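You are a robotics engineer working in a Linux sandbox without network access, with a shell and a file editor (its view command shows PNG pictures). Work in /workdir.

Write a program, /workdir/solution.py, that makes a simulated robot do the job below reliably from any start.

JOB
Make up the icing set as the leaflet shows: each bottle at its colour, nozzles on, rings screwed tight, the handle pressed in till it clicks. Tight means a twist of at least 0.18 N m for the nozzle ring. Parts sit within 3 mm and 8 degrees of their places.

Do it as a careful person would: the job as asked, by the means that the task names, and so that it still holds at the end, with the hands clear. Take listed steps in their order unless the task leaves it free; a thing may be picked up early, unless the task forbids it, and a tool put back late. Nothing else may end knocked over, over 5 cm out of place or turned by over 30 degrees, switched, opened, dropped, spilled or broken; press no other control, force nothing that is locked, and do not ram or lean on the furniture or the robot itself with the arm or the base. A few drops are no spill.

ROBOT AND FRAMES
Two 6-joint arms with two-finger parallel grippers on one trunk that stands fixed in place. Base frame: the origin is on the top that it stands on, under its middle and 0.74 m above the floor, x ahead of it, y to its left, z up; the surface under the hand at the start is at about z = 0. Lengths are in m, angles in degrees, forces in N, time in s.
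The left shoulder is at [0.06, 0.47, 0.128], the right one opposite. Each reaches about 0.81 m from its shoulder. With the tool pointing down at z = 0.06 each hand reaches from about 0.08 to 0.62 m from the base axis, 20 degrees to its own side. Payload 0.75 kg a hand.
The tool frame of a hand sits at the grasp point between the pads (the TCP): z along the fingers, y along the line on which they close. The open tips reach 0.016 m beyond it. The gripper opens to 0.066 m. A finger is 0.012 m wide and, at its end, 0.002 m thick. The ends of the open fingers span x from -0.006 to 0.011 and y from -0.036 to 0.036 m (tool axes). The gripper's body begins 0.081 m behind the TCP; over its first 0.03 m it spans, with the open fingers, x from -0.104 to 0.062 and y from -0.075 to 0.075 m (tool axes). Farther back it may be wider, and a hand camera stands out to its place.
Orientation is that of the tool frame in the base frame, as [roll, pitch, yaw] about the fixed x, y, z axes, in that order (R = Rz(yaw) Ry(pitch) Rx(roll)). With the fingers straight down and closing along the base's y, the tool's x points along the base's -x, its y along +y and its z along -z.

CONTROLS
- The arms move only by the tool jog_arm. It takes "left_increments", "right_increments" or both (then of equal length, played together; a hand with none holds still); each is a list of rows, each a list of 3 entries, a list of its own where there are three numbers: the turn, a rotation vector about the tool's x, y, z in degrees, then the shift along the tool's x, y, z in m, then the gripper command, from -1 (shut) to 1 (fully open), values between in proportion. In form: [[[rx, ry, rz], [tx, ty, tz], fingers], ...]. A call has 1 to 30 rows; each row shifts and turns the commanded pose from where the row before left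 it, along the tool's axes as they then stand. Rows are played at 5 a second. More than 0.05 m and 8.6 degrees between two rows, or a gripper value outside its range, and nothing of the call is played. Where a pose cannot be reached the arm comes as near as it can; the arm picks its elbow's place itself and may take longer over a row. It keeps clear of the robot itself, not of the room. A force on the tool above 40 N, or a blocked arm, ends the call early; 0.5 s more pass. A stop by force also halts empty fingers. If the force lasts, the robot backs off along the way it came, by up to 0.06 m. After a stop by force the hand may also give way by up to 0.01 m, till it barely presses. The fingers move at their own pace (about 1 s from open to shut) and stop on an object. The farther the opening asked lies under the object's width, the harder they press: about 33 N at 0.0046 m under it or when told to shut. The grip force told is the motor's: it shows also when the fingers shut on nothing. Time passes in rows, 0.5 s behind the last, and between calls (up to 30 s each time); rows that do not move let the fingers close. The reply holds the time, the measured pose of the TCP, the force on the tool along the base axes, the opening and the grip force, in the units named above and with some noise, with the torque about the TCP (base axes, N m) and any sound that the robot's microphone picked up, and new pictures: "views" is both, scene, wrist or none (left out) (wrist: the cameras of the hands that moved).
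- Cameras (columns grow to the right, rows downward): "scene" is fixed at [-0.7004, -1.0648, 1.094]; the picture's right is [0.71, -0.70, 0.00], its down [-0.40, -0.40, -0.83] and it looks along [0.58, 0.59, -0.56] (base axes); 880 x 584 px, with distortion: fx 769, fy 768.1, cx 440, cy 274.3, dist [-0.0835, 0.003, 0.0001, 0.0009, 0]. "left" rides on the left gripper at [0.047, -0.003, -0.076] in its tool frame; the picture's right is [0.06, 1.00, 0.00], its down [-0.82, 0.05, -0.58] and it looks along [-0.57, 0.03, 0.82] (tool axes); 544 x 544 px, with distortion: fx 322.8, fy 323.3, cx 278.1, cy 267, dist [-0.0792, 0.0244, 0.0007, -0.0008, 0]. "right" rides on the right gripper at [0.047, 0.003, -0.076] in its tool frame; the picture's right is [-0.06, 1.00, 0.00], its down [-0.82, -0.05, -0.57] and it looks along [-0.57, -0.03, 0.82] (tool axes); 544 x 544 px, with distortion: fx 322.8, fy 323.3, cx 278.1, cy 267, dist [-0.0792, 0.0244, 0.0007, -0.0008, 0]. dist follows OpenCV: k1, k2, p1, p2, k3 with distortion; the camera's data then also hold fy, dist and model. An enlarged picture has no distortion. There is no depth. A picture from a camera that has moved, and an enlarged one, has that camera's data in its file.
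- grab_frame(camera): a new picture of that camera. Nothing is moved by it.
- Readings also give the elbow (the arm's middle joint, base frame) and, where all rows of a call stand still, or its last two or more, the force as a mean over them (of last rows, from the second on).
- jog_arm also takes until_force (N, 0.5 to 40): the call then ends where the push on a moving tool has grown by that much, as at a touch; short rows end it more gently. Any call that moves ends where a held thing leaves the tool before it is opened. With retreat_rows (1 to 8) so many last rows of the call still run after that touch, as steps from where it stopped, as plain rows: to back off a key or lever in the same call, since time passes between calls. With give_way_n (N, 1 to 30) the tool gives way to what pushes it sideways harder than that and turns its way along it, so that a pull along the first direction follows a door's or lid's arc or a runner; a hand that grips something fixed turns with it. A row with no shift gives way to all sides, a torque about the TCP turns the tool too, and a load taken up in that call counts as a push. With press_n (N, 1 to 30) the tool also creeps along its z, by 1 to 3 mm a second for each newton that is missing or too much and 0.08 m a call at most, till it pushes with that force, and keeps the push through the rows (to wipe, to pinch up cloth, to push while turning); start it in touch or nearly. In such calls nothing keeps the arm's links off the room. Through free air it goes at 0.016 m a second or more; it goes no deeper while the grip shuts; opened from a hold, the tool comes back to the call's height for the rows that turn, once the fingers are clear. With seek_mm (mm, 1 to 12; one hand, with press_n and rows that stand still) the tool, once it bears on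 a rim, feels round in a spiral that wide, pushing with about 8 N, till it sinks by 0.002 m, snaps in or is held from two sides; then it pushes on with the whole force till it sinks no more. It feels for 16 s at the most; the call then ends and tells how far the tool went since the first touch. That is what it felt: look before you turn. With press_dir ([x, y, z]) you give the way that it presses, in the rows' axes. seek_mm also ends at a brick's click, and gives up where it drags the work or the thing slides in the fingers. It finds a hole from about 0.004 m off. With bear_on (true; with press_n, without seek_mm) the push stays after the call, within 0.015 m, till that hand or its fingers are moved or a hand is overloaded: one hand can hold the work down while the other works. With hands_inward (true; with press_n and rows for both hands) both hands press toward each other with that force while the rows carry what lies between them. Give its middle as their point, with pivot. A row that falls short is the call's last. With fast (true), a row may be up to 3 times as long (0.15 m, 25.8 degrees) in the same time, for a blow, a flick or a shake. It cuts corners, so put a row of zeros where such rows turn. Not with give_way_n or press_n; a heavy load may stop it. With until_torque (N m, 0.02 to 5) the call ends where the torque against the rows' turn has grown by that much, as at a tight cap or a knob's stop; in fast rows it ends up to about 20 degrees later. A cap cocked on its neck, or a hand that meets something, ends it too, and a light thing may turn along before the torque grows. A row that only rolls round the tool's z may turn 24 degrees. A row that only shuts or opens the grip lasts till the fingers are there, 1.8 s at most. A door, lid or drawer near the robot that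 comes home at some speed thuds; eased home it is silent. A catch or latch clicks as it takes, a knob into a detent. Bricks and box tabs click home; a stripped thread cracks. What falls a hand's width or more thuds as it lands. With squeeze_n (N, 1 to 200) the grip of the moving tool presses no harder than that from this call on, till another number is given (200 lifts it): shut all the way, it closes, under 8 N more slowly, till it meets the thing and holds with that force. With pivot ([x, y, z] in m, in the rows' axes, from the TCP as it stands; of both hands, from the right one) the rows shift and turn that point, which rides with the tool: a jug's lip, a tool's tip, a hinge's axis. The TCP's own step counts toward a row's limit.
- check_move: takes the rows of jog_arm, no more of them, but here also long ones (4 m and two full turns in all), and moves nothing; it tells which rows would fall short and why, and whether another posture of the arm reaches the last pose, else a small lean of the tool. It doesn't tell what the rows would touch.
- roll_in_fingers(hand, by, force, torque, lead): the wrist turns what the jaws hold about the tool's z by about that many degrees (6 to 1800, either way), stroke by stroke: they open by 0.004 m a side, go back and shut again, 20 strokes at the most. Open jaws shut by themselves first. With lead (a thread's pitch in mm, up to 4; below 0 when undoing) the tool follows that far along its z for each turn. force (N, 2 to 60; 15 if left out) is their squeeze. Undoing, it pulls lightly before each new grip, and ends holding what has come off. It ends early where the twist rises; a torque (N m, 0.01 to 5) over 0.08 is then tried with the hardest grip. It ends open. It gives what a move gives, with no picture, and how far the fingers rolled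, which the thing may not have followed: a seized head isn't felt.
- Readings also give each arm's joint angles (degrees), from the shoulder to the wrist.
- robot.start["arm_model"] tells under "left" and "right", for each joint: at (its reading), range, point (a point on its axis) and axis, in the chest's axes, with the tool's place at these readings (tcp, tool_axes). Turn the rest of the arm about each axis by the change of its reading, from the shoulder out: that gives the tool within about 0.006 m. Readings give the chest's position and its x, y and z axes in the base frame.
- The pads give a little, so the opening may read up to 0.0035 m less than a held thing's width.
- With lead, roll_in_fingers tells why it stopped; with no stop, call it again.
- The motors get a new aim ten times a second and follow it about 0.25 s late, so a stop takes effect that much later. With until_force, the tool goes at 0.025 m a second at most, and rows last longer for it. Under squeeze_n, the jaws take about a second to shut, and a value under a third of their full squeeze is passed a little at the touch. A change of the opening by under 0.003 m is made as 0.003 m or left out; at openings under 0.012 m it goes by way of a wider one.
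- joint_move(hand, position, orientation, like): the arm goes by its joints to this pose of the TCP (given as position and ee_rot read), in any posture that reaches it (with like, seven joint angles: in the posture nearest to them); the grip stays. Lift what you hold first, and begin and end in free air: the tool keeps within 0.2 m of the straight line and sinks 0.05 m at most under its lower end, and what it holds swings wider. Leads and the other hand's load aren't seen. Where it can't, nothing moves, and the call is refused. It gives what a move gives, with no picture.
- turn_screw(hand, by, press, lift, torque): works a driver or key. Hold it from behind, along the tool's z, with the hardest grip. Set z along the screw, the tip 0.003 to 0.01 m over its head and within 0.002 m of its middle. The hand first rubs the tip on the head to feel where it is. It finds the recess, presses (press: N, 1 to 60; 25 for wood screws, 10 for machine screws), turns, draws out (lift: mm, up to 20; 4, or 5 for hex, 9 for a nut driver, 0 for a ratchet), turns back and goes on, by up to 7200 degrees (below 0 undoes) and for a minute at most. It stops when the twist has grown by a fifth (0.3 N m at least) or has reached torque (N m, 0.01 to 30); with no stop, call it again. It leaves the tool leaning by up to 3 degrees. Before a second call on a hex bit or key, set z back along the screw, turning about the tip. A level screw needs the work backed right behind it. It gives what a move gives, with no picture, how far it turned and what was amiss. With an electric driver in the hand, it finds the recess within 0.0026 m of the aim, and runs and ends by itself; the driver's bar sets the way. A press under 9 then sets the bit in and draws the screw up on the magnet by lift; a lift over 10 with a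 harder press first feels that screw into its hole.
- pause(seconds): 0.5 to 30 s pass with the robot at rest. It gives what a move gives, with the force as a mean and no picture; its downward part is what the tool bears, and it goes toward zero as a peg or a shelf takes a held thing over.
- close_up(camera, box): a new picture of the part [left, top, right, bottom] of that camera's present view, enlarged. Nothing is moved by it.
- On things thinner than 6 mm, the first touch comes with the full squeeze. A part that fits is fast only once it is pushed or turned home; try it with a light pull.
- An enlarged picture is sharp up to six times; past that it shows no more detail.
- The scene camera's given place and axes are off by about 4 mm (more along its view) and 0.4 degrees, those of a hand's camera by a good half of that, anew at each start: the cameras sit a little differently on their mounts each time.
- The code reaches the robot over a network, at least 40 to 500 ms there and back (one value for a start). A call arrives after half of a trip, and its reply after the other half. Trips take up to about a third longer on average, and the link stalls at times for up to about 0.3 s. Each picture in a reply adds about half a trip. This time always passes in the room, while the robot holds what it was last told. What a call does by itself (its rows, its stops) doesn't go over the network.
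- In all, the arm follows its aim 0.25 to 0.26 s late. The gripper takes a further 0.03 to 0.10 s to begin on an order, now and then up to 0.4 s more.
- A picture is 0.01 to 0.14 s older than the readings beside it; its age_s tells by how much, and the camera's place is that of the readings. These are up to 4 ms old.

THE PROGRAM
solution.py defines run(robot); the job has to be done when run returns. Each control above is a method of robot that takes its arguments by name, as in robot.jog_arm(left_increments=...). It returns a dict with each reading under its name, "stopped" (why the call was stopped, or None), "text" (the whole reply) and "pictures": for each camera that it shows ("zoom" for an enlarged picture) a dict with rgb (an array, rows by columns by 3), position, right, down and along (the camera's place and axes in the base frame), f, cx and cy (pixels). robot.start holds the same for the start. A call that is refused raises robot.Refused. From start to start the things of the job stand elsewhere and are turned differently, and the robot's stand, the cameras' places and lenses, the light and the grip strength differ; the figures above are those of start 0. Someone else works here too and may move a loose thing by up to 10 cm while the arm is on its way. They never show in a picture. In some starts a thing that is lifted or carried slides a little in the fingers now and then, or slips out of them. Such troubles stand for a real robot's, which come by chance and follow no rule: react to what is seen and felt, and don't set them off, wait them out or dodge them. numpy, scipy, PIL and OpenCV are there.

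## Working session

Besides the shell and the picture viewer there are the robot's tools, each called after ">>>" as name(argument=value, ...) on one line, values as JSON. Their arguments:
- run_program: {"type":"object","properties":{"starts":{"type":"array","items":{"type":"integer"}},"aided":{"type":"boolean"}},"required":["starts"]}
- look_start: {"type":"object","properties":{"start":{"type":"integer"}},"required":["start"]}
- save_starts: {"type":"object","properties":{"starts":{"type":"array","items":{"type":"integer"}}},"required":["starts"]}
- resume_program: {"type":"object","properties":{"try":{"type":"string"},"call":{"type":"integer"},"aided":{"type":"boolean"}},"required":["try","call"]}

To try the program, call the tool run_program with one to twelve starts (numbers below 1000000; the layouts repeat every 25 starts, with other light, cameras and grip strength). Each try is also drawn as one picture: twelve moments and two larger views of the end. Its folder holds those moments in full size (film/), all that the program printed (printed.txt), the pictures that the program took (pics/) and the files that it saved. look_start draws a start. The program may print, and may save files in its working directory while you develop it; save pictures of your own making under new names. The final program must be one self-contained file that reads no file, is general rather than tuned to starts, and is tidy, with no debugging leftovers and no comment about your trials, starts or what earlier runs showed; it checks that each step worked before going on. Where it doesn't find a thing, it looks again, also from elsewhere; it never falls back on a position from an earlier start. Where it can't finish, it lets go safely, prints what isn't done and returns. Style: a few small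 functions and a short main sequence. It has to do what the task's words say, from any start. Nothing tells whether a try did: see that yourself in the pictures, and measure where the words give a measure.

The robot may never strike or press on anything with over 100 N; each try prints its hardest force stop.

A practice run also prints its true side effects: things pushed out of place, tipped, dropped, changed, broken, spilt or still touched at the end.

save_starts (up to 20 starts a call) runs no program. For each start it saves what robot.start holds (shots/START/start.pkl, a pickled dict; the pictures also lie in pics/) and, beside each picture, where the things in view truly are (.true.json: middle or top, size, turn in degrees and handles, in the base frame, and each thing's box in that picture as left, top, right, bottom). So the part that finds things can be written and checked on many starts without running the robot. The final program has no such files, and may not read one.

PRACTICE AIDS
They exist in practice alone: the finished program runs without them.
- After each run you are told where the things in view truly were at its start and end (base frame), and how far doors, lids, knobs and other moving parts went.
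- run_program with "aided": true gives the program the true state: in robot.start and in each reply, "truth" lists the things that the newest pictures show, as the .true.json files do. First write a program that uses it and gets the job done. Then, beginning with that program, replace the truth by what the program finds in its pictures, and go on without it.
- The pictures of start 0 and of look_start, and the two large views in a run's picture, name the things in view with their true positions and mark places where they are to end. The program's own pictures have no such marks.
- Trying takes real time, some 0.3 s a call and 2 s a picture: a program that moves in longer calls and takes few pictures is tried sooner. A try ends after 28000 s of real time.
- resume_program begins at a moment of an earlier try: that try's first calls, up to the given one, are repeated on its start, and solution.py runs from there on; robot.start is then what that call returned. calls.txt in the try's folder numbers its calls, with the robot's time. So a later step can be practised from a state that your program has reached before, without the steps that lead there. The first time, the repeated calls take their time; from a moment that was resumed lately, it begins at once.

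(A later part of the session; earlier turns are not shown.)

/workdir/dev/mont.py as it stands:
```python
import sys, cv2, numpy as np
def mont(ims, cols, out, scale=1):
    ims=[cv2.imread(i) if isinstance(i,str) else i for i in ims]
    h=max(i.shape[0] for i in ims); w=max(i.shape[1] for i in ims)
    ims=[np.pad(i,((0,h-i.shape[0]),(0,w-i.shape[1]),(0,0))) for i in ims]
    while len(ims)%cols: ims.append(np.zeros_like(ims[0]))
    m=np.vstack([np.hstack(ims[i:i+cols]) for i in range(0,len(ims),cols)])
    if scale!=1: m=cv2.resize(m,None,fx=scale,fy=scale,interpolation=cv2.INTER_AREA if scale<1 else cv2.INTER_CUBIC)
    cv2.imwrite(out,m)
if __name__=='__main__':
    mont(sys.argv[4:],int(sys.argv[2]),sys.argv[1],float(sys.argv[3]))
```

```bash
cd /workdir && cat src/a_geometry.py src/b_shapes.py src/c_view.py
```

```text
"""Make up the icing set: bottles, then nozzles, then rings, then the handle.

The arms calibrate themselves on the caddy. Every part is measured by fitting its outline to the hand
cameras' pictures: where it stands, how it sits in the fingers, and how it sits once it is let go.
"""
from collections import namedtuple
from itertools import permutations, product

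import cv2
import numpy as np
from scipy.optimize import least_squares
from scipy.spatial.transform import Rotation
from scipy.special import softmax

inv, norm = np.linalg.inv, np.linalg.norm


class Trouble(Exception):
    """A step did not work out."""


# ---------------------------------------------------------------- poses (4 x 4 matrices, metres, degrees)

def shift(x=0.0, y=0.0, z=0.0):
    pose = np.eye(4)
    pose[:3, 3] = x, y, z
    return pose


def turn(x=0.0, y=0.0, z=0.0):
    pose = np.eye(4)
    pose[:3, :3] = cv2.Rodrigues(np.radians([x, y, z], dtype=float))[0]
    return pose


def turn_of(pose):
    return np.degrees(Rotation.from_matrix(pose[:3, :3]).as_rotvec())


def step(six):
    return shift(*six[:3]) @ turn(*six[3:])


def nudged(pose, six):
    """The pose shifted, and turned about its own origin, along the base axes."""
    return shift(*pose[:3, 3]) @ step(six) @ shift(*-pose[:3, 3]) @ pose


def gap(pose, target):
    """The nudge that takes the pose to the target."""
    return np.r_[target[:3, 3] - pose[:3, 3], turn_of(target @ inv(pose))]


def apply(pose, points):
    return np.asarray(points) @ pose[:3, :3].T + pose[:3, 3]


def unit(vectors):
    return vectors / np.maximum(norm(vectors, axis=-1, keepdims=True), 1e-12)


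def angle(a, b):
    return np.degrees(np.arccos(np.clip(a @ b, -1, 1)))


def bearing(vector):
    return np.degrees(np.arctan2(vector[1], vector[0]))


def downward(heading, lean=0.0):
    """Fingers down, with the camera looking toward the heading and the fingertips leaning that way."""
    return turn(z=heading) @ turn(y=180 - lean)


# ---------------------------------------------------------------- shapes (drawn in millimetres)

class Solid:
    """A convex body round the z axis, from (half width, height) pairs: round, or square with round corners."""

    def __init__(self, profile, corner=None, spacing=0.002, half_length=None):
        around = (np.arange(32) + 0.5) * np.pi / 16
        out = np.c_[np.cos(around), np.sin(around)]
        rings = np.array([np.c_[np.sign(out) * [r, half_length or r] + (1.003 * out - np.sign(out)) * (corner or r),
                                np.full(32, z)] for r, z in profile]) / 1000
        along, up = np.roll(rings, -1, 1) - rings, np.diff(rings, axis=0)
        sides, cap = unit(np.cross(along[:-1], up)), np.tile([0, 0, 1.0], (1, 32, 1))
        faces = np.r_[-cap, sides, cap]
        self.corners, self.normals = rings.reshape(-1, 3), faces.reshape(-1, 3)[31:-31]
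        self.offsets = (self.corners @ self.normals.T).max(0)
        edges = np.r_[np.c_[rings, along, faces[:-1], faces[1:]], np.c_[rings[:-1], up, sides, np.roll(sides, 1, 1)]]
        self.edges = np.array([np.r_[dot, edge[6:]] for edge in edges.reshape(-1, 12)
                               for dot in dots(edge[:3], edge[3:6], spacing)])
        self.sharp = (self.edges[:, 6:9] * self.edges[:, 9:]).sum(1) < 0.3

    def outline(self, eye):
        sight = eye - self.edges[:, :3]
        one, other = (sight * self.edges[:, 6:9]).sum(1) > 0, (sight * self.edges[:, 9:]).sum(1) > 0
        return self.edges[(one != other) | (one & self.sharp), :6]

    def hides(self, points, eye):
        rate = (eye - points) @ self.normals.T + 1e-12
        crossing = (self.offsets - 0.0002 - points @ self.normals.T) / rate
        return np.where(rate < 0, crossing, 0).max(1, initial=0) < np.where(rate > 0, crossing, 1).min(1, initial=1)

    def distance(self, points):
        return (points @ self.normals.T - self.offsets).max(-1)


def dots(start, along, spacing):
    """Points on a line, each with the line's direction."""
    count = int(norm(along) / spacing + 0.8)
    return [np.r_[start + along * (i + 0.5) / count, unit(along)] for i in range(count)]


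def circle(radius, z, count=32):
    around = np.arange(count) * 2 * np.pi / count
    c, s = np.cos(around), np.sin(around)
    return np.c_[c * radius / 1000, s * radius / 1000, np.full(count, z / 1000), -s, c, np.zeros(count)]


def rectangle(x, y, z, half_x, half_y, spacing=0.004):
    corners = np.array([[x + a * half_x, y + b * half_y, z] for a, b in QUADRANTS]) / 1000
    return np.vstack([dots(a, b - a, spacing) for a, b in zip(corners, np.roll(corners, -1, 0))])


class Shape:
    """A kind of thing: its solids, further edges that show on it, and facts about finding and handling it."""

    def __init__(self, name, solids, marks=(), **facts):
        self.name, self.solids, self.drawn, self.marks = name, solids, solids, list(marks)
        self.corners = np.vstack([solid.corners for solid in solids])
        self.middle = np.array([0, 0, self.corners[:, 2].max() / 2])
        self.radius = norm(self.corners - self.middle, axis=1).max()
        vars(self).update(facts)


QUADRANTS = ((1, 1), (-1, 1), (-1, -1), (1, -1))
COLOURS = ("yellow", "green", "blue", "pink")
TAGS = np.array([[0.052 * a, 0.087 * b, 0.0403] for a, b in QUADRANTS])
POCKETS = [shift(0.052 * a, 0.052 * b, 0.008) for a, b in QUADRANTS]
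ANY_WAY, SQUARELY = range(0, 360, 6), range(0, 90, 6)

Grip = namedtuple("Grip", "height width depth every")

# A thing shows its cue at the height "spot" on its axis. Each rest is a way to lie: (tilt, spot's level, turns).
CADDY = Shape("caddy", [Solid([(98, 0), (98, 40)], 0.1, 0.1), Solid([(12, 40), (12, 62)])],
              [rectangle(0, 0, 40, 98, 98, 0.007)] + [rectangle(52 * a, 52 * b, 40, 24, 24) for a, b in QUADRANTS]
              + [rectangle(*1000 * tag, 20, 6) for tag in TAGS], drawn=[])
BOTTLE = Shape("bottle", [Solid([(20.6, 0), (23, 4.5), (23, 65.5), (15.2, 78.9)], 6.3),
                          Solid([(13, 78.9), (13, 89.2)]), Solid([(6.5, 89.2), (6.5, 95.4), (5, 98)])],
               [circle(3.6, 98.4, 16)], spot=0.038, size=0.022, rests=[(0, 0.038, SQUARELY), (90, 0.023, ANY_WAY)],
               grips=[Grip(0.055, 0.046, 0.006, 90)])
NOZZLE = Shape("nozzle", [Solid([(9, 1.2), (9, 12), (3.7, 32)])], [circle(11.5, 1.2, 48), circle(2.4, 32, 16)],
               cue="plain", spot=0.002, size=0.0098, rests=[(0, 0.002, [0])], grips=[Grip(0.0115, 0.018, 0.010, 15)])
RING = Shape("ring", [Solid([(18, 0), (18, 17.8)])], [circle(9.7, 17.8)],
             cue="plain", spot=0.009, size=0.014, rests=[(0, 0.009, [0]), (90, 0.018, ANY_WAY)],
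             grips=[Grip(0.0115, 0.036, 0.009, 15)])
HANDLE = Shape("handle", [Solid([(3.3, 0), (5, 2.4), (5, 110)]), Solid([(9, 20), (9, 28)]),
                          Solid([(6, 107.8), (15, 113.8), (15, 127.7), (9, 132)])],
               cue="plain", spot=0.121, size=0.012, rests=[(0, 0.129, [0]), (86.3, 0.0154, ANY_WAY)],
               grips=[Grip(0.121, 0.030, 0.008, 15)])
BLOCK = Shape("block", [Solid([(28, 0), (28, 28)], 0.1, 0.003)], [circle(5.7, 28)],
              cue="dark", spot=0.028, size=0.004, rests=[(0, 0.028, SQUARELY)])
LEAFLET = Shape("leaflet", [Solid([(141, 0), (0.2, 265)], 0.1, 0.01, half_length=210)])
TRUNK = Shape("trunk", [Solid([(52, 0), (52, 95)]), Solid([(25, 95), (25, 500)], spacing=0.5)])
FOOT = Shape("arm's foot", [Solid([(106, 0), (106, 20)]), Solid([(70, 20), (60, 160)])])


class Thing:
    def __init__(self, shape, pose=None, colour=None):
        self.shape, self.pose, self.colour = shape, pose, colour

    def __str__(self):
        return f"{self.colour} bottle" if self.shape is BOTTLE else self.shape.name

    @property
    def middle(self):
        return apply(self.pose, self.shape.middle)

    def hides(self, points, eye):
        hidden = norm(np.cross(unit(points - eye), self.middle - eye), axis=1) < self.shape.radius
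        if hidden.any():
            local = apply(inv(self.pose), np.r_[[eye], points[hidden]])
            hidden[hidden] = np.any([solid.hides(local[1:], local[0]) for solid in self.shape.solids], 0)
        return hidden

    def distance(self, points):
        """How near the points come to the thing; above 0.03 it is only a lower limit."""
        rough = norm(points - self.middle, axis=1) - self.shape.radius
        local = apply(inv(self.pose), points[rough < 0.03])
        return min(solid.distance(local).min(initial=0.03) for solid in self.shape.solids)


# ---------------------------------------------------------------- pictures

PALETTE = {"wood": (0.23, 0.4), "plain": (-0.03, 0.03), "yellow": (0.18, 1.25), "green": (-0.48, 0.68),
           "blue": (-0.38, -0.38), "pink": (0.45, -0.06)}


def sample(image, pixels):
    grid = np.clip(pixels, -9, 9999).astype(np.float32).reshape(len(pixels), -1, 2) if pixels.size else None
    values = np.zeros(0) if grid is None else cv2.remap(image, grid, None, cv2.INTER_LINEAR, borderMode=cv2.BORDER_REPLICATE)
    return values.reshape(pixels.shape[:-1] + image.shape[2:])


def blur(image, width):
    return cv2.GaussianBlur(np.float32(image), (0, 0), width)


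def camera_pose(picture):
    axes = Rotation.from_matrix(np.transpose([picture["right"], picture["down"], picture["along"]]))
    return shift(*picture["position"]) @ turn(*axes.as_rotvec(degrees=True))


class View:
    """A picture, its camera's pose, and which of its pixels the fingers leave free."""

    def __init__(self, picture, pose):
        self.pose = pose
        self.focal = np.array([picture["f"], picture.get("fy", picture["f"])])
        self.centre = np.array([picture["cx"], picture["cy"]])
        self.dist = np.array(picture.get("dist", np.zeros(5)), float)
        self.log = blur(np.log(picture["rgb"] + 20.0), 0.7)
        self.free = np.pad(np.ones(np.array(self.log.shape[:2]) - 6, np.uint8), 3)
        tone = np.log(blur(picture["rgb"], 1) + 8)
        hues = -np.diff(tone)
        casts = np.r_[(hues - PALETTE["wood"])[norm(hues - PALETTE["wood"], axis=-1) < 0.22], np.zeros((5000, 2))]
        unlike = np.float32([norm(hues - np.median(casts, 0) - hue, axis=-1) for hue in PALETTE.values()])
        self.cues = dict(zip(PALETTE, softmax(-(unlike / 0.24) ** 2, axis=0)))
        self.cues["dark"] = np.clip(3 * (blur(tone.mean(2), 8) - tone.mean(2)) - 0.3, 0, 1)

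    def project(self, points, pose=None):
        local = apply(inv(self.pose if pose is None else pose), points)
        x, y = np.moveaxis(local[..., :2] / np.maximum(local[..., 2:], 0.003), -1, 0)
        k1, k2, p1, p2, k3 = self.dist
        r2 = np.minimum(x * x + y * y, 2)
        scale = 1 + r2 * (k1 + r2 * (k2 + r2 * k3)) + 2 * np.clip(p1 * y + p2 * x, -0.01, 0.01)
        return np.stack([x * scale + p2 * r2, y * scale + p1 * r2], -1) * self.focal + self.centre

    def rays(self, pixels):
        flat = cv2.undistortPoints(((pixels - self.centre) / self.focal).reshape(-1, 1, 2), np.eye(3), self.dist)[:, 0]
        return unit(np.c_[flat, np.ones(len(flat))]) @ self.pose[:3, :3].T

    def blot(self, mask, points, rim=0):
        """Clear the mask where the convex body with these corners shows."""
        points = points[apply(inv(self.pose), points)[:, 2] > 0.003]
        if len(points) > 2:
            hull = cv2.convexHull(np.int32(np.clip(self.project(points), -9999, 9999).round()))
            cv2.fillConvexPoly(mask, hull, 0)
            cv2.polylines(mask, [hull], True, 0, 2 * rim + 1)

    def without(self, things):
        mask = self.free.copy()
        for thing in things:
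            for solid in thing.shape.solids:
                self.blot(mask, apply(thing.pose, solid.corners), 2)
        return mask

    def outline(self, shape, pose, others=()):
        """The shape's visible edge points, their pixels and the edges' normals in the picture."""
        edges = np.vstack([solid.outline((inv(pose) @ self.pose)[:3, 3]) for solid in shape.drawn] + shape.marks)
        edges = edges[sample(self.free, self.project(apply(pose, edges[:, :3]))) > 0]
        for thing in [Thing(shape, pose), *others]:
            edges = edges[~thing.hides(apply(pose, edges[:, :3]), self.pose[:3, 3])]
        pixels = self.project(apply(pose, edges[:, :3]))
        along = unit(self.project(apply(pose, edges[:, :3] + 1e-4 * edges[:, 3:])) - pixels)
        return edges[:, :3], pixels, np.c_[along[:, 1], -along[:, 0]]

    def nearest_edges(self, pixels, normals, reach):
        """How far along each normal the best edge lies, and how strong it is."""
        steps = np.arange(-reach - 1, reach + 1.1, 0.5)
        probes = pixels[:, None] + normals[:, None] * steps[:, None]
        profile = sample(self.log, probes)
        slope = norm(profile[:, 2:] - profile[:, :-2], axis=-1) * sample(self.free, probes)[:, 1:-1]
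        before, here, after, steps = slope[:, :-2], slope[:, 1:-1], slope[:, 2:], steps[2:-2]
        peaks = here * (here > before) * (here >= after)
        best = np.arange(len(pixels)), ((np.minimum(peaks, 0.1) + 0.1 * peaks) * np.exp(-0.5 * (steps / reach) ** 2)).argmax(1)
        between = (after - before)[best] / np.maximum((2 * here - before - after)[best], 1e-6)
        return steps[best[1]] + 0.25 * np.clip(between, -1, 1), peaks[best]

    def search(self, shape, poses, reach, others=()):
        """Slide each pose's outline over the picture; gives the pose that fits best, slid to where it does."""
        slopes = [cv2.Sobel(blur(self.log, 1.3), -1, a, 1 - a) * self.free[..., None] / 8 for a in (1, 0)]
        slides, best, best_score = np.mgrid[-reach:reach + 1:2, -reach:reach + 1:2].reshape(2, -1).T, poses[0], 0
        for pose in poses:
            points, pixels, normals = self.outline(shape, pose, others)
            few = slice(None, None, len(points) // 100 + 1)
            across = sum(sample(slopes[i], pixels[None, few] + slides[:, None]) * normals[few, i:i + 1] for i in (0, 1))
            scores = np.minimum(norm(across, axis=-1), 0.06).sum(1) / (len(points[few]) + 10)
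            if scores.max() > best_score:
                was, now = self.rays(pixels.mean(0) + np.array([[0, 0], slides[scores.argmax()]]))
                drop = apply(pose, points)[:, 2].mean() - self.pose[2, 3]
                best, best_score = shift(*drop * (now / now[2] - was / was[2])) @ pose, scores.max()
        return best


def fit(views, shape, pose, slack, others=(), frame=None, reach=8):
    """Fit the shape's outline to the pictures; slack is how far it may shift and turn in the frame.

    Gives its pose, and the share of the outline that then lies on edges."""
    frame = shift(*apply(pose, shape.middle)) if frame is None else frame
    local, change = inv(frame) @ pose, np.zeros(6)
    for span in (reach, reach, (reach + 2) // 2, 3, 2, 2):
        poses, rows = [frame @ step((change + bit) * slack) @ local for bit in np.eye(7, 6) * 1e-3], []
        for view in views:
            points, pixels, normals = view.outline(shape, poses[6], others)
            rates = [((view.project(apply(moved, points)) - pixels) * normals).sum(1) * 1e3 for moved in poses[:6]]
            rows.append(np.transpose([*view.nearest_edges(pixels, normals, span), *rates]))
        rows, more = np.vstack(rows), np.zeros(6)
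        offsets, strength, rates = rows[:, 0], rows[:, 1], rows[:, 2:]
        for width in np.geomspace(span, span / 4, 6):
            weighted = rates.T * np.clip(strength / 0.06 - 0.3, 0, 1) / (1 + ((offsets - rates @ more) / width) ** 2) ** 2
            more = np.linalg.solve(weighted @ rates + np.eye(6), weighted @ offsets - change)
        change += more
    on_edge = (abs(offsets - rates @ more) < 1) & (strength > 0.025)
    return frame @ step(change * slack) @ local, on_edge.sum() / max(len(on_edge), 40)
```

```bash
cd /workdir && cat src/d_arm.py src/e_finding.py
```

```text
# ---------------------------------------------------------------- arms

OPEN = 0.066
FINGER = np.array([[8, -1.5, 17.5], [-7.5, -1.5, 17.5], [-17, -1.5, -60], [8, 5, 17.5], [20, 45, -40], [20, 45, -60]]) / 1000
STRETCH = 0.596
MOST_TRIM = np.array([0.008, 0.008, 0.012, 2, 2, 2])
ERROR_SIZES = np.array([[0.8, 0.5, 0.5, 3, 3, 3],                      # joints
                        [0.005, 0.004, 0.004, 0.15, 0.15, 0.1],        # base
                        [0.002, 0.002, 0.003, 0.25, 0.25, 0.25]])      # camera


class Arm:
    """One arm. Poses given to it and read from it are true ones: its own errors are allowed for here."""

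    def __init__(self, robot, side):
        self.robot, self.side, self.reply = robot, side, robot.start
        model = robot.start["arm_model"][side]
        joints = np.array([model["point"][1], model["point"][3], model["point"][5], model["tcp"]])
        self.shoulder = joints[0] + robot.start["chest position"]
        self.lengths = norm(np.diff(joints, axis=0), axis=1)
        self.sign = np.sign(self.shoulder[1])
        self.mount = inv(self.reading) @ camera_pose(robot.start["pictures"][side])
        self.errors, self.rest = np.zeros((3, 6)), shift(0.28, 0.47 * self.sign, 0.3) @ downward(0)
        self.aim, self.goal, self.trim, self.opening = self.reading, self.reading, np.zeros(6), OPEN

    @property
    def reading(self):
        roll, pitch, yaw = self.reply[self.side + "_ee_rot"]
        return shift(*self.reply[self.side + "_position"]) @ turn(z=yaw) @ turn(y=pitch) @ turn(x=roll)

    @property
    def pose(self):
        return self.corrected(self.reading, self.errors)

    @property
    def width(self):
        return self.reply[self.side + "_width"]

    def links(self, joints):
        """The poses of elbow, wrist and tool."""
        elbow = shift(*self.shoulder) @ turn(z=joints[0]) @ turn(y=joints[1]) @ shift(z=self.lengths[0])
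        wrist = elbow @ turn(y=joints[2]) @ shift(z=self.lengths[1]) @ turn(z=joints[3])
        return elbow, wrist, wrist @ turn(y=joints[4]) @ turn(z=joints[5]) @ shift(z=self.lengths[2])

    def to_wrist(self, pose):
        return pose[:3, 3] - self.lengths[2] * pose[:3, 2] - self.shoulder

    def joints(self, pose):
        wrist, (upper, fore, _) = self.to_wrist(pose), self.lengths
        bend = np.arccos(np.clip((wrist @ wrist - upper ** 2 - fore ** 2) / (2 * upper * fore), -1, 1))
        pitch = bearing([wrist[2], norm(wrist[:2])]) - bearing([upper + fore * np.cos(bend), fore * np.sin(bend)])
        hand = inv(turn(z=bearing(wrist)) @ turn(y=pitch + np.degrees(bend))) @ pose
        return np.array([bearing(wrist), pitch, np.degrees(bend), bearing(hand[:2, 2]),
                         bearing([hand[2, 2], norm(hand[:2, 2])]), bearing([-hand[2, 0], hand[2, 1]])])

    def corrected(self, pose, errors):
        """The pose with these errors added: the offsets of the joints and of the arm's base."""
        joints = self.joints(pose)
        base = nudged(shift(*self.shoulder), errors[1]) @ shift(*-self.shoulder)
        return base @ self.links(joints + errors[0])[2] @ inv(self.links(joints)[2]) @ pose

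    def reading_for(self, pose):
        reading = self.corrected(pose, -self.errors)
        return nudged(reading, gap(self.corrected(reading, self.errors), pose))

    def camera(self, reading, errors):
        return self.corrected(reading, errors) @ self.mount @ step(errors[2])

    def reaches(self, pose):
        reading = self.reading_for(pose)
        _, pitch, bend, roll, wrist, spin = self.joints(reading)
        return (norm(self.to_wrist(reading)) < STRETCH and pitch < 78 and bend < 158 and abs(roll) < 110
                and 15 < wrist < 122 and abs(spin) < 168)

    def within_reach(self, pose, pivot=None):
        """The pose, tipped about the pivot toward the shoulder as far as is needed to reach it."""
        pivot = pose[:3, 3] if pivot is None else pivot
        tip = shift(*pivot) @ turn(*unit(np.cross(pivot - self.shoulder, [0, 0, 1]))) @ shift(*-pivot)
        for _ in range(80):
            if norm(self.to_wrist(self.reading_for(pose))) < STRETCH:
                break
            pose = tip @ pose
        return pose

    def line(self, start, end, pace):
        """Poses along a straight line, turning the way that the joints allow."""
        first, last = self.joints(start), self.joints(end)
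        count = int(max(norm(end[:3, 3] - start[:3, 3]) / pace, abs(last - first).max() / 7)) + 1
        poses = []
        for share in np.arange(1, count) / count:
            pose = self.links(first + (last - first) * share)[2]
            pose[:3, 3] = start[:3, 3] + (end[:3, 3] - start[:3, 3]) * share
            poses.append(self.within_reach(pose))
        return poses + [end]

    def play(self, poses, **options):
        """Take the tool through these poses. False if it was stopped on the way."""
        rows = []
        for pose in poses:
            aim = nudged(self.reading_for(pose), self.trim)
            whole = gap(self.aim, aim)
            count = int(max(norm(whole[:3]) / 0.045, norm(whole[3:]) / 8.4)) + 1
            for _ in range(count):
                row = inv(self.aim) @ nudged(self.aim, whole / count)
                rows.append([turn_of(row).tolist(), row[:3, 3].tolist(), 2 * self.opening / OPEN - 1])
                self.aim = nudged(self.aim, whole / count)
        self.goal = poses[-1]
        for first in range(0, len(rows), 30):
            self.reply = self.robot.jog_arm(**{self.side + "_increments": rows[first:first + 30]}, **options)
            if self.reply["stopped"]:
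                self.aim, self.goal, self.trim = self.reading, self.pose, np.zeros(6)
                return False
        return True

    def move(self, *targets, pace=0.035, **options):
        poses = [self.goal]
        for target in targets:
            poses += self.line(poses[-1], target, pace)
        return self.play(poses[1:] + poses[-1:], **options)

    def settle(self, target, point=(0, 0, 0), **options):
        """Go to the target, and trim away what the soft joints leave short at that point of the tool."""
        free = self.move(target, pace=0.012, **options)
        for _ in range(5):
            miss = apply(target, point) - apply(self.pose, point)
            note("   settle", miss * 1000, gap(self.pose, target)[3:])
            if not free or norm(miss / [0.0006, 0.0006, 0.001]) < 1:
                break
            self.trim = np.clip(self.trim + gap(self.pose, target), -MOST_TRIM, MOST_TRIM)
            free = self.play([target, target], **options)
        return free

    def grip(self, opening, **options):
        self.opening = opening
        self.play([self.goal], **options)

    def look(self):
        picture = self.robot.grab_frame(camera=self.side)["pictures"][self.side]
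        view = View(picture, np.eye(4))
        view.arm, view.reading = self, camera_pose(picture) @ inv(self.mount)
        view.pose = self.camera(view.reading, self.errors)
        for sign in (1, -1):
            finger = (FINGER + [0, self.width / 2, 0]) * [1, sign, 1]
            view.blot(view.free, apply(self.corrected(view.reading, self.errors), finger))
        return view

    def vantage(self, point, heading, lean, distance):
        """A pose from which the hand's camera sees the point clear of the fingers."""
        pose = shift(*point) @ downward(heading, lean) @ shift(*np.array([0.26, 0, -0.97]) * distance - self.mount[:3, 3])
        return self.within_reach(pose, np.array(point))


# ---------------------------------------------------------------- finding things

TABLE = np.mgrid[-0.05:0.7:0.0025, -0.65:0.65:0.0025]
ANYHOW = np.array([0.02, 0.02, 0.02, 4, 4, 4])
RESTING = np.array([0.01, 0.01, 0.0007, 0.3, 0.3, 5])


def tag_guesses(view):
    """Poses of the caddy that would explain two small patches of colour in the picture."""
    patches = []
    for colour in COLOURS:
        _, _, sizes, middles = cv2.connectedComponentsWithStats((view.cues[colour] > 0.5) * view.free)
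        for area, ray in zip(sizes[1:, 4], view.rays(middles)[1:]):
            distance = (TAGS[0, 2] - view.pose[2, 3]) / ray[2]
            size = area * distance ** 2 * (ray @ view.pose[:3, 2]) ** 3 / -ray[2] / view.focal.prod()
            if 0 < distance < 0.6 and 3e-4 < size < 7e-4:
                patches.append(view.pose[:3, 3] + distance * ray)
    return [shift(*one) @ turn(z=bearing(other - one) - bearing(tag - TAGS[0])) @ shift(*-TAGS[0])
            for one in patches for other in patches for tag in TAGS[1:]
            if abs(norm(other - one) / norm(tag - TAGS[0]) - 1) < 0.12]


def find_caddy(views, others=()):
    """The caddy's pose in the latest picture that shows it well."""
    for view in reversed(views):
        for guess in tag_guesses(view):
            pose, quality = fit([view], CADDY, guess, ANYHOW, others)
            if quality > 0.85 and len(view.outline(CADDY, pose, others)[0]) > 150:
                return shift(*pose[:2, 3]) @ turn(z=bearing(pose[:, 0]))
    raise Trouble("the caddy is not to be seen")


def calibrate(arms, views, guess):
    """Work out the arms' errors, and the caddy's pose, from how the caddy shows in the pictures."""
    sightings = []
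    for view in views:
        pose = view.search(CADDY, [guess @ turn(z=by) for by in range(-9, 10, 3)], 56)
        pose, quality = fit([view], CADDY, pose, ANYHOW)
        points, pixels, _ = view.outline(CADDY, pose)
        if quality > 0.8 and len(points) > 150:
            sightings.append((view, points[::len(points) // 12], pixels[::len(points) // 12]))

    def unpack(values):
        return (nudged(guess, [values[0] / 10, values[1] / 10, 0, 0, 0, 30 * values[2]]),
                dict(zip(arms, values[3:].reshape(2, 3, 6) * ERROR_SIZES)))

    def misses(values):
        caddy, errors = unpack(values)
        return np.concatenate([3 * (view.project(apply(caddy, points), view.arm.camera(view.reading, errors[view.arm]))
                                    - pixels).ravel() for view, points, pixels in sightings] + [values])

    answer = least_squares(misses, np.zeros(39), xtol=1e-4, ftol=1e-4)
    note("calibration", len(sightings), answer.fun.std())
    if answer.fun.std() > 1.5 or any(sum(view.arm is arm for view, _, _ in sightings) < 5 for arm in arms):
        raise Trouble("the pictures of the caddy do not agree")
    caddy, errors = unpack(answer.x)
    for arm in arms:
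        arm.errors = errors[arm]
    return caddy


def evidence(views, cue, level, known):
    """A map of the table: how well the pictures agree that the cue shows at that level."""
    points, votes, weights = np.dstack([*TABLE, np.full(TABLE.shape[1:], level)]), 0, 0.05
    for view in views:
        pixels = view.project(points)
        weight = sample(view.without(known), pixels) * unit(view.pose[:3, 3] - points)[..., 2] ** 6
        votes, weights = votes + weight * sample(view.cues[cue], pixels), weights + weight
    return np.float32(votes / weights)


def clearest(views, shape, pose, known):
    """The views that show most of the shape, and from above."""
    return sorted(views, key=lambda view: len(view.outline(shape, pose, known)[0])
                  * unit(apply(pose, shape.middle) - view.pose[:3, 3])[2] ** 3)[:3]


def find_leaflet(views, known):
    """The leaflet's foot is a pale edge with bare table before it and at both its ends."""
    pale = evidence(views, "plain", 0.003, known) - evidence(views, "wood", 0.003, known)
    foot = np.zeros((185, 185), np.float32)
    foot[85:100] = -1
    foot[92:100, 8:-8] = 1
    turns = range(-40, 41, 2)
    scores = np.array([cv2.filter2D(pale, -1, cv2.warpAffine(foot, cv2.getRotationMatrix2D((92, 92), by, 1), foot.shape))
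                       for by in turns])
    index, row, column = np.unravel_index(scores.argmax(), scores.shape)
    guess = shift(*TABLE[:, row, column]) @ turn(z=turns[index]) @ shift(LEAFLET.corners[:, 0].max())
    return fit(views, LEAFLET, guess, RESTING, known)


def spots(votes, radius):
    """The places on the map where a circle of that radius stands out from all round it, and by how much."""
    inner, outer = (np.uint8(abs(norm(np.mgrid[-24:25, -24:25], axis=0) - r) < 0.5) for r in (radius, 2.5 * radius))
    votes = cv2.filter2D(votes, -1, inner / inner.sum()) - cv2.dilate(blur(votes, radius / 2), outer)
    peaks = (votes == cv2.dilate(votes, np.ones((13, 13)))) & (votes > 0.15)
    return sorted(zip(votes[peaks], *TABLE[:, peaks]), reverse=True)[:10]


def match(views, shape, poses, known):
    best = clearest(views, shape, poses[0], known)
    return fit(best, shape, best[0].search(shape, poses, 2 * round(400 * shape.size), known), RESTING, known, reach=4)


def find(views, shape, colour, count, known):
    """Up to so many things of this shape on the table, other than the known ones."""
    candidates, found = [], []
    for tilt, level, turns in shape.rests:
        for votes, x, y in spots(evidence(views, colour or shape.cue, level, known), shape.size / 0.0025):
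            poses = [shift(x, y, level) @ turn(z=by) @ turn(y=tilt) @ shift(z=-shape.spot) for by in turns]
            pose, quality = match(views, shape, poses, known)
            candidates.append((quality + min(votes, 0.45), Thing(shape, pose, colour)))
    for score, thing in sorted(candidates, key=lambda candidate: -candidate[0]):
        if score > 0.7 and all(other.distance(thing.middle[None]) > 0.002 for other in known + found):
            found.append(thing)
            thing.score = round(score, 2)
    note("find", shape.name, [t.score for t in found])
    return found[:count]
```

```bash
cd /workdir && cat src/f_planning.py src/g_bench.py src/h_handling.py dev/rec.py dev/x_1.py dev/build.sh
```

```text
# ---------------------------------------------------------------- choosing grasps and paths

def loft(front, back, spacing):
    """Points on a body that runs between two rectangles (z, x from, x to, y from, y to), in millimetres."""
    points = []
    for z, x0, x1, y0, y1 in np.linspace(front, back, (front[0] - back[0]) // spacing + 2):
        xs, ys = (np.linspace(a, b, int((b - a) / spacing) + 2) for a, b in ((x0, x1), (y0, y1)))
        points += [(x, y, z) for x in xs for y in ys if z == front[0] or x in (x0, x1) or y in (y0, y1)]
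    return np.array(points) / 1000


FINGER_BODY = np.r_[loft((16, -6, 7, 0, 2), (-48, -27, 27, 0, 26), 8), loft((-48, -27, 27, 0, 26), (-73, -22, 22, 0, 26), 14)]
HAND_BODY = np.r_[loft((-70, -25, 25, -80, 80), (-106, -33, 33, -80, 80), 15),
                  loft((-68, 38, 66, -14, 14), (-98, 38, 66, -14, 14), 11),
                  loft((-92, -112, -60, -30, 30), (-145, -112, -30, -30, 30), 18),
                  loft((-106, -40, 35, -35, 35), (-235, -50, 50, -50, 50), 25)]
LEANS = (0, 10, -10, 20, -20, 30, -30, 40, -40, 50, -50, 60, 70)
AMPLE = 0.01


def room(arm, pose, opening, things, load=np.zeros((0, 3))):
    """How much room the hand and its load have in that pose."""
    finger = FINGER_BODY + [0, opening / 2, 0]
    points = apply(pose, np.r_[finger, finger * [1, -1, 1], HAND_BODY, load])
    return min([points[:, 2].min() + 0.006] + [thing.distance(points) for thing in things])


def best_hold(arm, pose, grip, lean, things):
    """The roomiest way to hold a part in that pose, as (room, the tool's pose in the part's frame)."""
    best, opening = (-1, None), min(grip.width + 0.02, OPEN)
    for heading in range(0, 360, grip.every):
        hold = shift(z=grip.height) @ downward(heading, lean) @ shift(z=-grip.depth)
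        tool = pose @ hold
        merit = AMPLE if abs(tool[2, 1]) < 0.1 and tool[2, 2] < -0.3 else -1
        strain = 1e-5 * abs(arm.joints(tool)[5])
        for rise in (0, 0.05, 0.025, 0.09):
            if merit - strain > best[0]:
                above = shift(z=rise) @ tool
                above = arm.within_reach(above) if rise > 0.05 else above
                merit = min(merit, room(arm, above, opening, things) if arm.reaches(above) else -1)
        if merit - strain > best[0]:
            best = merit - strain, hold
    return best


Plan = namedtuple("Plan", "merit arm lean hold")


def plan_move(arms, part, goal, things):
    """The arm and the hold with which the part can best be taken to the goal."""
    best, grip = Plan(0, None, 0, None), part.shape.grips[0]
    for lean, arm in product(LEANS, arms):
        cost = 5e-5 * abs(lean) + 0.002 * norm(goal[:3, 3] - arm.shoulder)
        if AMPLE - cost > best.merit:
            merit, hold = best_hold(arm, part.pose, grip, lean, things)
            if merit - cost > best.merit:
                merit = min(merit, best_hold(arm, goal, grip, lean, things)[0])
            if merit - cost > best.merit:
                best = Plan(merit - cost, arm, lean, hold)
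    return best


def travel(arm, target, things, load=np.zeros((0, 3))):
    """Go up, across and down to the target, as low as will keep the hand and its load clear of the things."""
    routes = []
    for height, inward in product((0, 0.1, 0.14, 0.18, 0.22, 0.26, 0.3, 0.34), (0, 0.1)):
        up, over = (arm.within_reach(shift(z=max(height - pose[2, 3], 0)) @ pose) for pose in (arm.goal, target))
        line = arm.line(up, over, 0.03)
        via = shift(np.clip(0.28 - line[len(line) // 2][0, 3], -inward, inward)) @ line[len(line) // 2]
        route = [up, arm.within_reach(via), over, target]
        least = min(room(arm, pose, OPEN, things, load) for pose in arm.line(up, route[1], 0.02) + arm.line(route[1], over, 0.02))
        routes.append((least, route))
        if least > 0.02:
            break
    least, route = max(routes, key=lambda entry: entry[0])
    note("  travel", least, route[1][:3, 3] * 100)
    arm.trim = np.zeros(6)
    if not arm.move(*route):
        raise Trouble(f"the {arm.side} arm was stopped on its way")


# ---------------------------------------------------------------- what is on the table

TABLE_VIEWS = ((0.47, 0.16, 0, 0), (0.27, 0.12, -20, -12), (0.1, 0.14, -90, -5), (0.14, 0.3, -130, -12),
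               (0.27, 0.42, 0, -12), (0.45, 0.44, 0, -5))
CADDY_VIEWS = ((0, 20, 0.33), (70, 5, 0.3), (130, -20, 0.28), (0, -10, 0.28), (-60, 10, 0.3), (-120, -25, 0.29))
STOCK = [(BOTTLE, colour, 1) for colour in COLOURS] + [(RING, None, 4), (HANDLE, None, 1), (BLOCK, None, 1), (NOZZLE, None, 4)]


class Bench:
    def __init__(self, robot):
        self.robot, self.arms = robot, [Arm(robot, side) for side in ("left", "right")]
        self.fixed = [Thing(TRUNK, np.eye(4))] + [Thing(FOOT, shift(*arm.shoulder[:2])) for arm in self.arms]
        self.caddy, self.loose, self.seated = Thing(CADDY), [], {}

    def things(self, *but):
        return [thing for thing in [self.caddy, *self.fixed, *self.loose, *self.seated] if thing not in but]

    def place_caddy(self, pose):
        self.caddy.pose = pose
        for part, seat in self.seated.items():
            part.pose = pose @ seat

    def tour(self, stops):
        """Each arm in turn takes pictures from its stops and goes back to rest."""
        views = []
        for arm in self.arms:
            for stop in stops(arm):
                arm.move(arm.vantage(*stop))
                views.append(arm.look())
            arm.move(arm.rest)
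        return views

    def table_tour(self):
        return self.tour(lambda arm: [([x, y * arm.sign, 0], heading * arm.sign, lean, 0.38) for x, y, heading, lean in TABLE_VIEWS])

    def get_bearings(self):
        self.arms[1].move(self.arms[1].rest)
        views = self.table_tour()
        guess = find_caddy(views)
        middle = apply(guess, CADDY.middle)
        views += self.tour(lambda arm: [(middle, bearing(middle - arm.shoulder) + heading * arm.sign, lean, distance)
                                        for heading, lean, distance in CADDY_VIEWS])
        self.place_caddy(calibrate(self.arms, views, guess))
        for view in views:
            view.pose = view.arm.camera(view.reading, view.arm.errors)
        tags = apply(self.caddy.pose, TAGS)
        self.pockets = {colour: POCKETS[np.argmax(sum(sample(view.cues[colour] * view.free, view.project(tags)) for view in views))]
                        for colour in COLOURS}
        self.fixed.append(Thing(LEAFLET, find_leaflet(views, self.things())[0]))
        self.take_stock(views)

    def take_stock(self, views):
        self.loose = []
        for shape, colour, count in STOCK:
            self.loose += find(views, shape, colour, count, self.things())


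# ---------------------------------------------------------------- taking and placing

IN_FINGERS = np.array([0.002, 0.0005, 0.002, 0.5, 3, 0.5])


def take(bench, part, plan):
    arm, shape, grip, others = plan.arm, part.shape, part.shape.grips[0], bench.things(part)
    rise = shift(z=apply(part.pose, shape.corners)[:, 2].max() + 0.035 - (part.pose @ plan.hold)[2, 3])
    arm.opening = OPEN
    travel(arm, arm.within_reach(rise @ part.pose @ plan.hold), bench.things())
    view = arm.look()
    pose, quality = fit([view], shape, part.pose, RESTING, others)
    note(" take", part, arm.side, plan.lean, quality, gap(part.pose, pose) * MM)
    part.pose = pose
    tool = pose @ plan.hold
    arm.grip(min(grip.width + 0.02, OPEN))
    arm.move(shift(z=0.03) @ tool)
    arm.settle(tool)
    arm.grip(0, squeeze_n=SQUEEZE)
    note(" width", arm.width * 1000, arm.reply[arm.side + "_gripper_force"], gap(arm.pose, tool) * MM)
    held = inv(arm.pose) @ pose
    held[1, 3] -= apply(held, [0, 0, grip.height])[1]
    arm.trim = np.zeros(6)
    arm.move(shift(z=0.05) @ tool, pace=0.015)
    return held


def look_in_hand(arm, part, held):
    view = arm.look()
    pose, quality = fit([view], part.shape, arm.pose @ held, IN_FINGERS, frame=arm.pose @ shift(z=0.008))
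    note(" in hand", quality, gap(held, inv(arm.pose) @ pose) * MM)
    return view, inv(arm.pose) @ pose


def bring(bench, part, plan, held, seat, rise):
    arm, others, grip = plan.arm, bench.things(part), part.shape.grips[0]
    hold = best_hold(arm, bench.caddy.pose @ seat, grip, plan.lean, others)[1]
    seat = seat @ hold @ inv(plan.hold)
    travel(arm, arm.within_reach(shift(z=rise + 0.025) @ bench.caddy.pose @ seat @ inv(held)), others, apply(held, part.shape.corners[::4]))
    view, held = look_in_hand(arm, part, held)
    part.pose = arm.pose @ held
    pose, quality = fit([view], CADDY, bench.caddy.pose, RESTING / 5, bench.things(bench.caddy))
    note(" caddy", quality, len(view.outline(CADDY, pose, bench.things(bench.caddy))[0]), gap(bench.caddy.pose @ seat, pose @ seat) * MM)
    if quality > 0.7:
        bench.place_caddy(pose)
    tool = bench.caddy.pose @ seat @ inv(held)
    arm.settle(shift(z=rise + 0.004) @ tool, held[:3, 3])
    return tool, held


def let_go(arm, part):
    arm.grip(min(part.shape.grips[0].width + 0.016, OPEN))
    arm.trim[2] = 0
    here = arm.pose
    arm.move(shift(z=0.04) @ here, arm.within_reach(shift(z=0.08) @ here), pace=0.015)




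# ======== dev recorder
import pickle, time as _time, traceback
class _Rec:
    def __init__(s, robot):
        s._r = robot; s.start = robot.start; s.Refused = robot.Refused; s.log = [('start', {}, s._strip(robot.start))]
    def _strip(s, r):
        return {k: ({c: {a: b for a, b in p.items() if a != 'rgb'} for c, p in v.items()} if k == 'pictures' else v) for k, v in r.items()}
    def __getattr__(s, name):
        def call(**kw):
            try: r = getattr(s._r, name)(**kw)
            except s.Refused as e:
                s.log.append((name, kw, str(e))); raise
            s.log.append((name, kw, s._strip(r))); return r
        return call
_run = run
_NOTES = []
def note(*a):
    np.set_printoptions(precision=1, suppress=True, linewidth=200)
    _NOTES.append(f"[{len(_R.log)-1}] " + " ".join(f"{x:.3g}" if isinstance(x, float) else str(x) for x in a))
def run(robot):
    global _R
    _R = _Rec(robot); t = _time.time()
    try: _run(_R)
    finally:
        pickle.dump(_R.log, open('log.pkl', 'wb')); open('notes.txt', 'w').write("\n".join(_NOTES) + "\n")
        print('real', round(_time.time() - t), 'cpu', round(_time.process_time()))
MM = np.array([1000, 1000, 1000, 1, 1, 1]); SQUEEZE = 20
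def save_state(b, name):
    names = {id(v): k for k, v in globals().items() if isinstance(v, Shape)}
    enc = lambda t: (names[id(t.shape)], t.pose, t.colour)
    pickle.dump(dict(arms=[{k: v for k, v in vars(a).items() if k not in ('robot', 'reply')} for a in b.arms], fixed=list(map(enc, b.fixed)), loose=list(map(enc, b.loose)),
        seated=[(enc(t), s) for t, s in b.seated.items()], caddy=b.caddy.pose, pockets=b.pockets), open(f'state{len(_R.log)-1}.pkl', 'wb')); note('STATE', name)
def load_state(robot, path):
    d = pickle.load(open(path, 'rb')) if isinstance(path, str) else pickle.loads(path); b = Bench.__new__(Bench); b.robot = robot; b.arms = []
    for v in d['arms']:
        a = Arm.__new__(Arm); vars(a).update(v, robot=robot, reply=robot.start); b.arms.append(a)
    dec = lambda e: Thing(globals()[e[0]], e[1], e[2])
    b.fixed, b.loose, b.seated, b.caddy, b.pockets = list(map(dec, d['fixed'])), list(map(dec, d['loose'])), {dec(t): s for t, s in d['seated']}, Thing(CADDY, d['caddy']), d['pockets']
    return b
def true_of(word):
    for _, _, r in reversed(_R.log):
        if isinstance(r, dict) and r.get('truth'): return [(t['centre'], t['yaw'], t['tilt'], t['foot_top_z']) for t in r['truth'] if word in t['name'] and t['centre'][2] > .03]
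def run(robot):
    b = Bench(robot); b.get_bearings(); save_state(b, 'survey')
    def do(part, seat, rise, press):
        plan = plan_move(b.arms, part, b.caddy.pose @ seat, b.things(part)); arm = plan.arm
        for a in b.arms:
            if a is not arm and a.goal is not a.rest: travel(a, a.rest, b.things())
        held = take(b, part, plan)
        tool, held = bring(b, part, plan, held, seat, rise)
        look_in_hand(arm, part, held); note(' truth', true_of(part.colour or 'star'))
        for dz in (0, -press):
            arm.move(shift(z=dz) @ tool, pace=0.005); note(' down', gap(arm.pose, tool) * MM, arm.reply[arm.side + '_wrist_force'], arm.reply['stopped'], arm.reply.get('sound'))
        look_in_hand(arm, part, held)
        let_go(arm, part); arm.look(); note(' truth', true_of(part.colour or 'star'))
        b.loose.remove(part); b.seated[part] = seat; b.place_caddy(b.caddy.pose)
    for _ in range(4):
        B = [t for t in b.loose if t.shape is BOTTLE]
        t = max(B, key=lambda t: plan_move(b.arms, t, b.caddy.pose @ b.pockets[t.colour], b.things(t)).lean)
        do(t, b.pockets[t.colour], .032, .005)
    robot.pause(seconds=.5); save_state(b, 'bottles')
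    for p in sorted(POCKETS, key=lambda p: -norm((b.caddy.pose @ p)[:3, 3] - b.arms[0].shoulder)):
        seat = p @ shift(z=.089)
        t = max([t for t in b.loose if t.shape is NOZZLE], key=lambda t: plan_move(b.arms, t, b.caddy.pose @ seat, b.things(t)).merit)
        do(t, seat, .010, .004)
    for a in b.arms:
        if a.goal is not a.rest: travel(a, a.rest, b.things())
    save_state(b, 'nozzles')
#!/bin/bash
# build.sh [experiment.py]: src parts (+ experiment) + recorder -> solution.py
cd /workdir; cat src/*.py $1 dev/rec.py > solution.py; python3 -m py_compile solution.py
```

```bash
cd /workdir; cat dev/off.py dev/show.py dev/lay.py dev/lag.py; ls runs/012_start6 | head -30
```

```text
"""offline helpers: exec src, replay runs"""
import glob, pickle, json, sys, os, time
sys.path.insert(0,'/workdir/dev')
for f in sorted(glob.glob('/workdir/src/*.py')): exec(compile(open(f).read(), f, 'exec'))
from mont import mont
np.set_printoptions(precision=1, suppress=True, linewidth=200)
def note(*a): print(*[f"{x:.3g}" if isinstance(x,float) else x for x in a])
def loadpic(path):
    p=json.load(open(path[:-4]+'.json')); p['rgb']=cv2.imread(path)[:,:,::-1].copy(); return p
def loadlog(run):
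    log=pickle.load(open(f'/workdir/runs/{run}/log.pkl','rb'))
    files={}
    for f in sorted(glob.glob(f'/workdir/runs/{run}/pics/*.png'), key=lambda f:int(os.path.basename(f).split('_')[0])):
        files.setdefault(os.path.basename(f)[:-4].split('_')[1],[]).append(f)
    for name,kw,r in log:
        if isinstance(r,dict):
            for c,p in r.get('pictures',{}).items():
                p['file']=files[c].pop(0) if files.get(c) else None
    return log
def withrgb(r):
    r=dict(r); r['pictures']={c:dict(p,rgb=cv2.imread(p['file'])[:,:,::-1].copy()) for c,p in r.get('pictures',{}).items()}; return r
class Fake:
    class Refused(Exception): pass
    def __init__(s,run): s.log=loadlog(run); s.start=withrgb(s.log[0][2]); s.next=None
    def grab_frame(s,camera): return withrgb(s.next)
def allviews(run, only=None):
    R=Fake(run); arms={k:Arm(R,k) for k in ('left','right')}; out=[]
    for i,(name,kw,r) in enumerate(R.log[1:],1):
        if not isinstance(r,dict): continue
        if name=='grab_frame' and kw['camera'] in arms:
            if only is not None and i not in only: continue
            R.next=r; v=arms[kw['camera']].look(); v.file=r['pictures'][kw['camera']]['file']; v.call=i; out.append(v)
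        else:
            for a in arms.values():
                if a.side+'_position' in r: a.reply=r
    return R,arms,out
def truth(s):
    return json.load(open('/workdir/dev/truth.json'))[str(s%25)]
def draw(v,items,img=None,z=1,others=()):
    img=cv2.imread(v.file) if img is None else img
    if z!=1: img=cv2.resize(img,None,fx=z,fy=z,interpolation=cv2.INTER_CUBIC)
    for sh,pose,col in items:
        for p in v.outline(sh,pose,others)[1]:
            q=np.int32(((p+.5)*z-.5).round()); cv2.circle(img,(int(q[0]),int(q[1])),0 if z<3 else 1,col,-1)
    return img
def calibrated(s):
    R,arms,V=allviews(f'010_start{s}'); P,E=pickle.load(open('/workdir/dev/cal2.pkl','rb'))[s]
    for k in arms: arms[k].errors=E[k]
    for v in V: v.pose=v.arm.camera(v.reading,v.arm.errors)
    c=[t for t in truth(s) if t['name']=='icing caddy'][0]; P0=shift(*c['centre'][:2])@turn(z=c['yaw'])
    return R,arms,V,P,P@inv(P0)
MM = np.array([1000, 1000, 1000, 1, 1, 1])
# show.py run cols scale call...
exec(open('/workdir/dev/off.py').read())
log=loadlog(sys.argv[1]); ims=[]
for c in sys.argv[4:]:
    for p in log[int(c)][2]['pictures'].values():
        im=cv2.imread(p['file']); cv2.putText(im,c,(5,535),0,.7,(255,255,255),2); ims.append(im)
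mont(ims,int(sys.argv[2]),'/tmp/m.png',float(sys.argv[3]))
exec(open('/workdir/dev/off.py').read())
_R=Fake('010_start0'); ARMS=[Arm(_R,'left'),Arm(_R,'right')]
def layout(s):
    out=[Thing(TRUNK,np.eye(4))]+[Thing(FOOT,shift(*a.shoulder[:2])) for a in ARMS]
    for t in truth(s):
        P=shift(*t['centre'][:2])@turn(z=t['yaw']); n=t['name']
        if n=='icing caddy': out.insert(0,Thing(CADDY,P))
        elif 'bottle' in n: out.append(Thing(BOTTLE,P,n.split()[0]))
        elif 'star' in n: out.append(Thing(NOZZLE,P))
        elif 'ring' in n: out.append(Thing(RING,P))
        elif 'block' in n: out.append(Thing(BLOCK,P))
        elif 'leaflet' in n: out.append(Thing(LEAFLET,P@turn(z=90)@shift(.0445)))
        elif t['tilt']<20: out.append(Thing(HANDLE,P@shift(z=.008)))
    return out
POCK=dict(zip(('yellow','pink','blue','green'),POCKETS))
exec(open('/workdir/dev/off.py').read())
np.set_printoptions(precision=2)
img=np.full((900,1800,3),255,np.uint8)
for n,run in enumerate(sys.argv[1:]):
    R=Fake(run)
    for k in ('left','right'):
        a=Arm(R,k); aim=A0=a.reading; q=a.joints(aim); rows=[]; band=np.array([.15,.65,.42,.1,.2,.2]); sim=q.copy()
        for i,(name,kw,r) in enumerate(R.log[1:],1):
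            if name=='jog_arm' and k+'_increments' in kw:
                if r['stopped']: break
                for t,d,g in kw[k+'_increments']:
                    aim=aim@shift(*d)@turn(*t); q=a.joints(aim); sim=np.clip(sim,q-band,q+band)
                a.reply=r; rows.append((i,(q-sim)/band,aim,a.joints(a.reading),a.reply[k+'_gripper_force']))
        F=[r for r in rows if r[4]<3]
        lag=lambda x,r:a.joints(nudged(A0,x[:6]/MM)@inv(A0)@r[2])-r[3]
        f=lambda x:np.concatenate([lag(x,r)-x[6:12]*r[1] for r in F])
        s=least_squares(f,np.zeros(12),loss='soft_l1',f_scale=.1); x=s.x
        print(run,k[0],'E',x[:6].round(1),'to down',gap(A0,downward(0))[3:].round(1),'band',x[6:],'mad',np.median(abs(s.fun.reshape(-1,6)),0))
        if n==0:
            for r in rows:
                for j in range(6): cv2.circle(img,(int(150+300*j+100*r[1][j]+np.random.randn()*8),int((225 if k=='left' else 675)-lag(x,r)[j]*150)),2,(0,0,255) if r[4]>3 else (0,0,0),-1)
for y in (225,675): cv2.line(img,(0,y),(1800,y),(200,200,200))
cv2.imwrite('/tmp/m.png',cv2.resize(img,None,fx=.7,fy=.7,interpolation=cv2.INTER_AREA))
calls.txt
film
film.png
log.pkl
notes.txt
pics
printed.txt
solution.py
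state161.pkl
state265.pkl
state55.pkl
```

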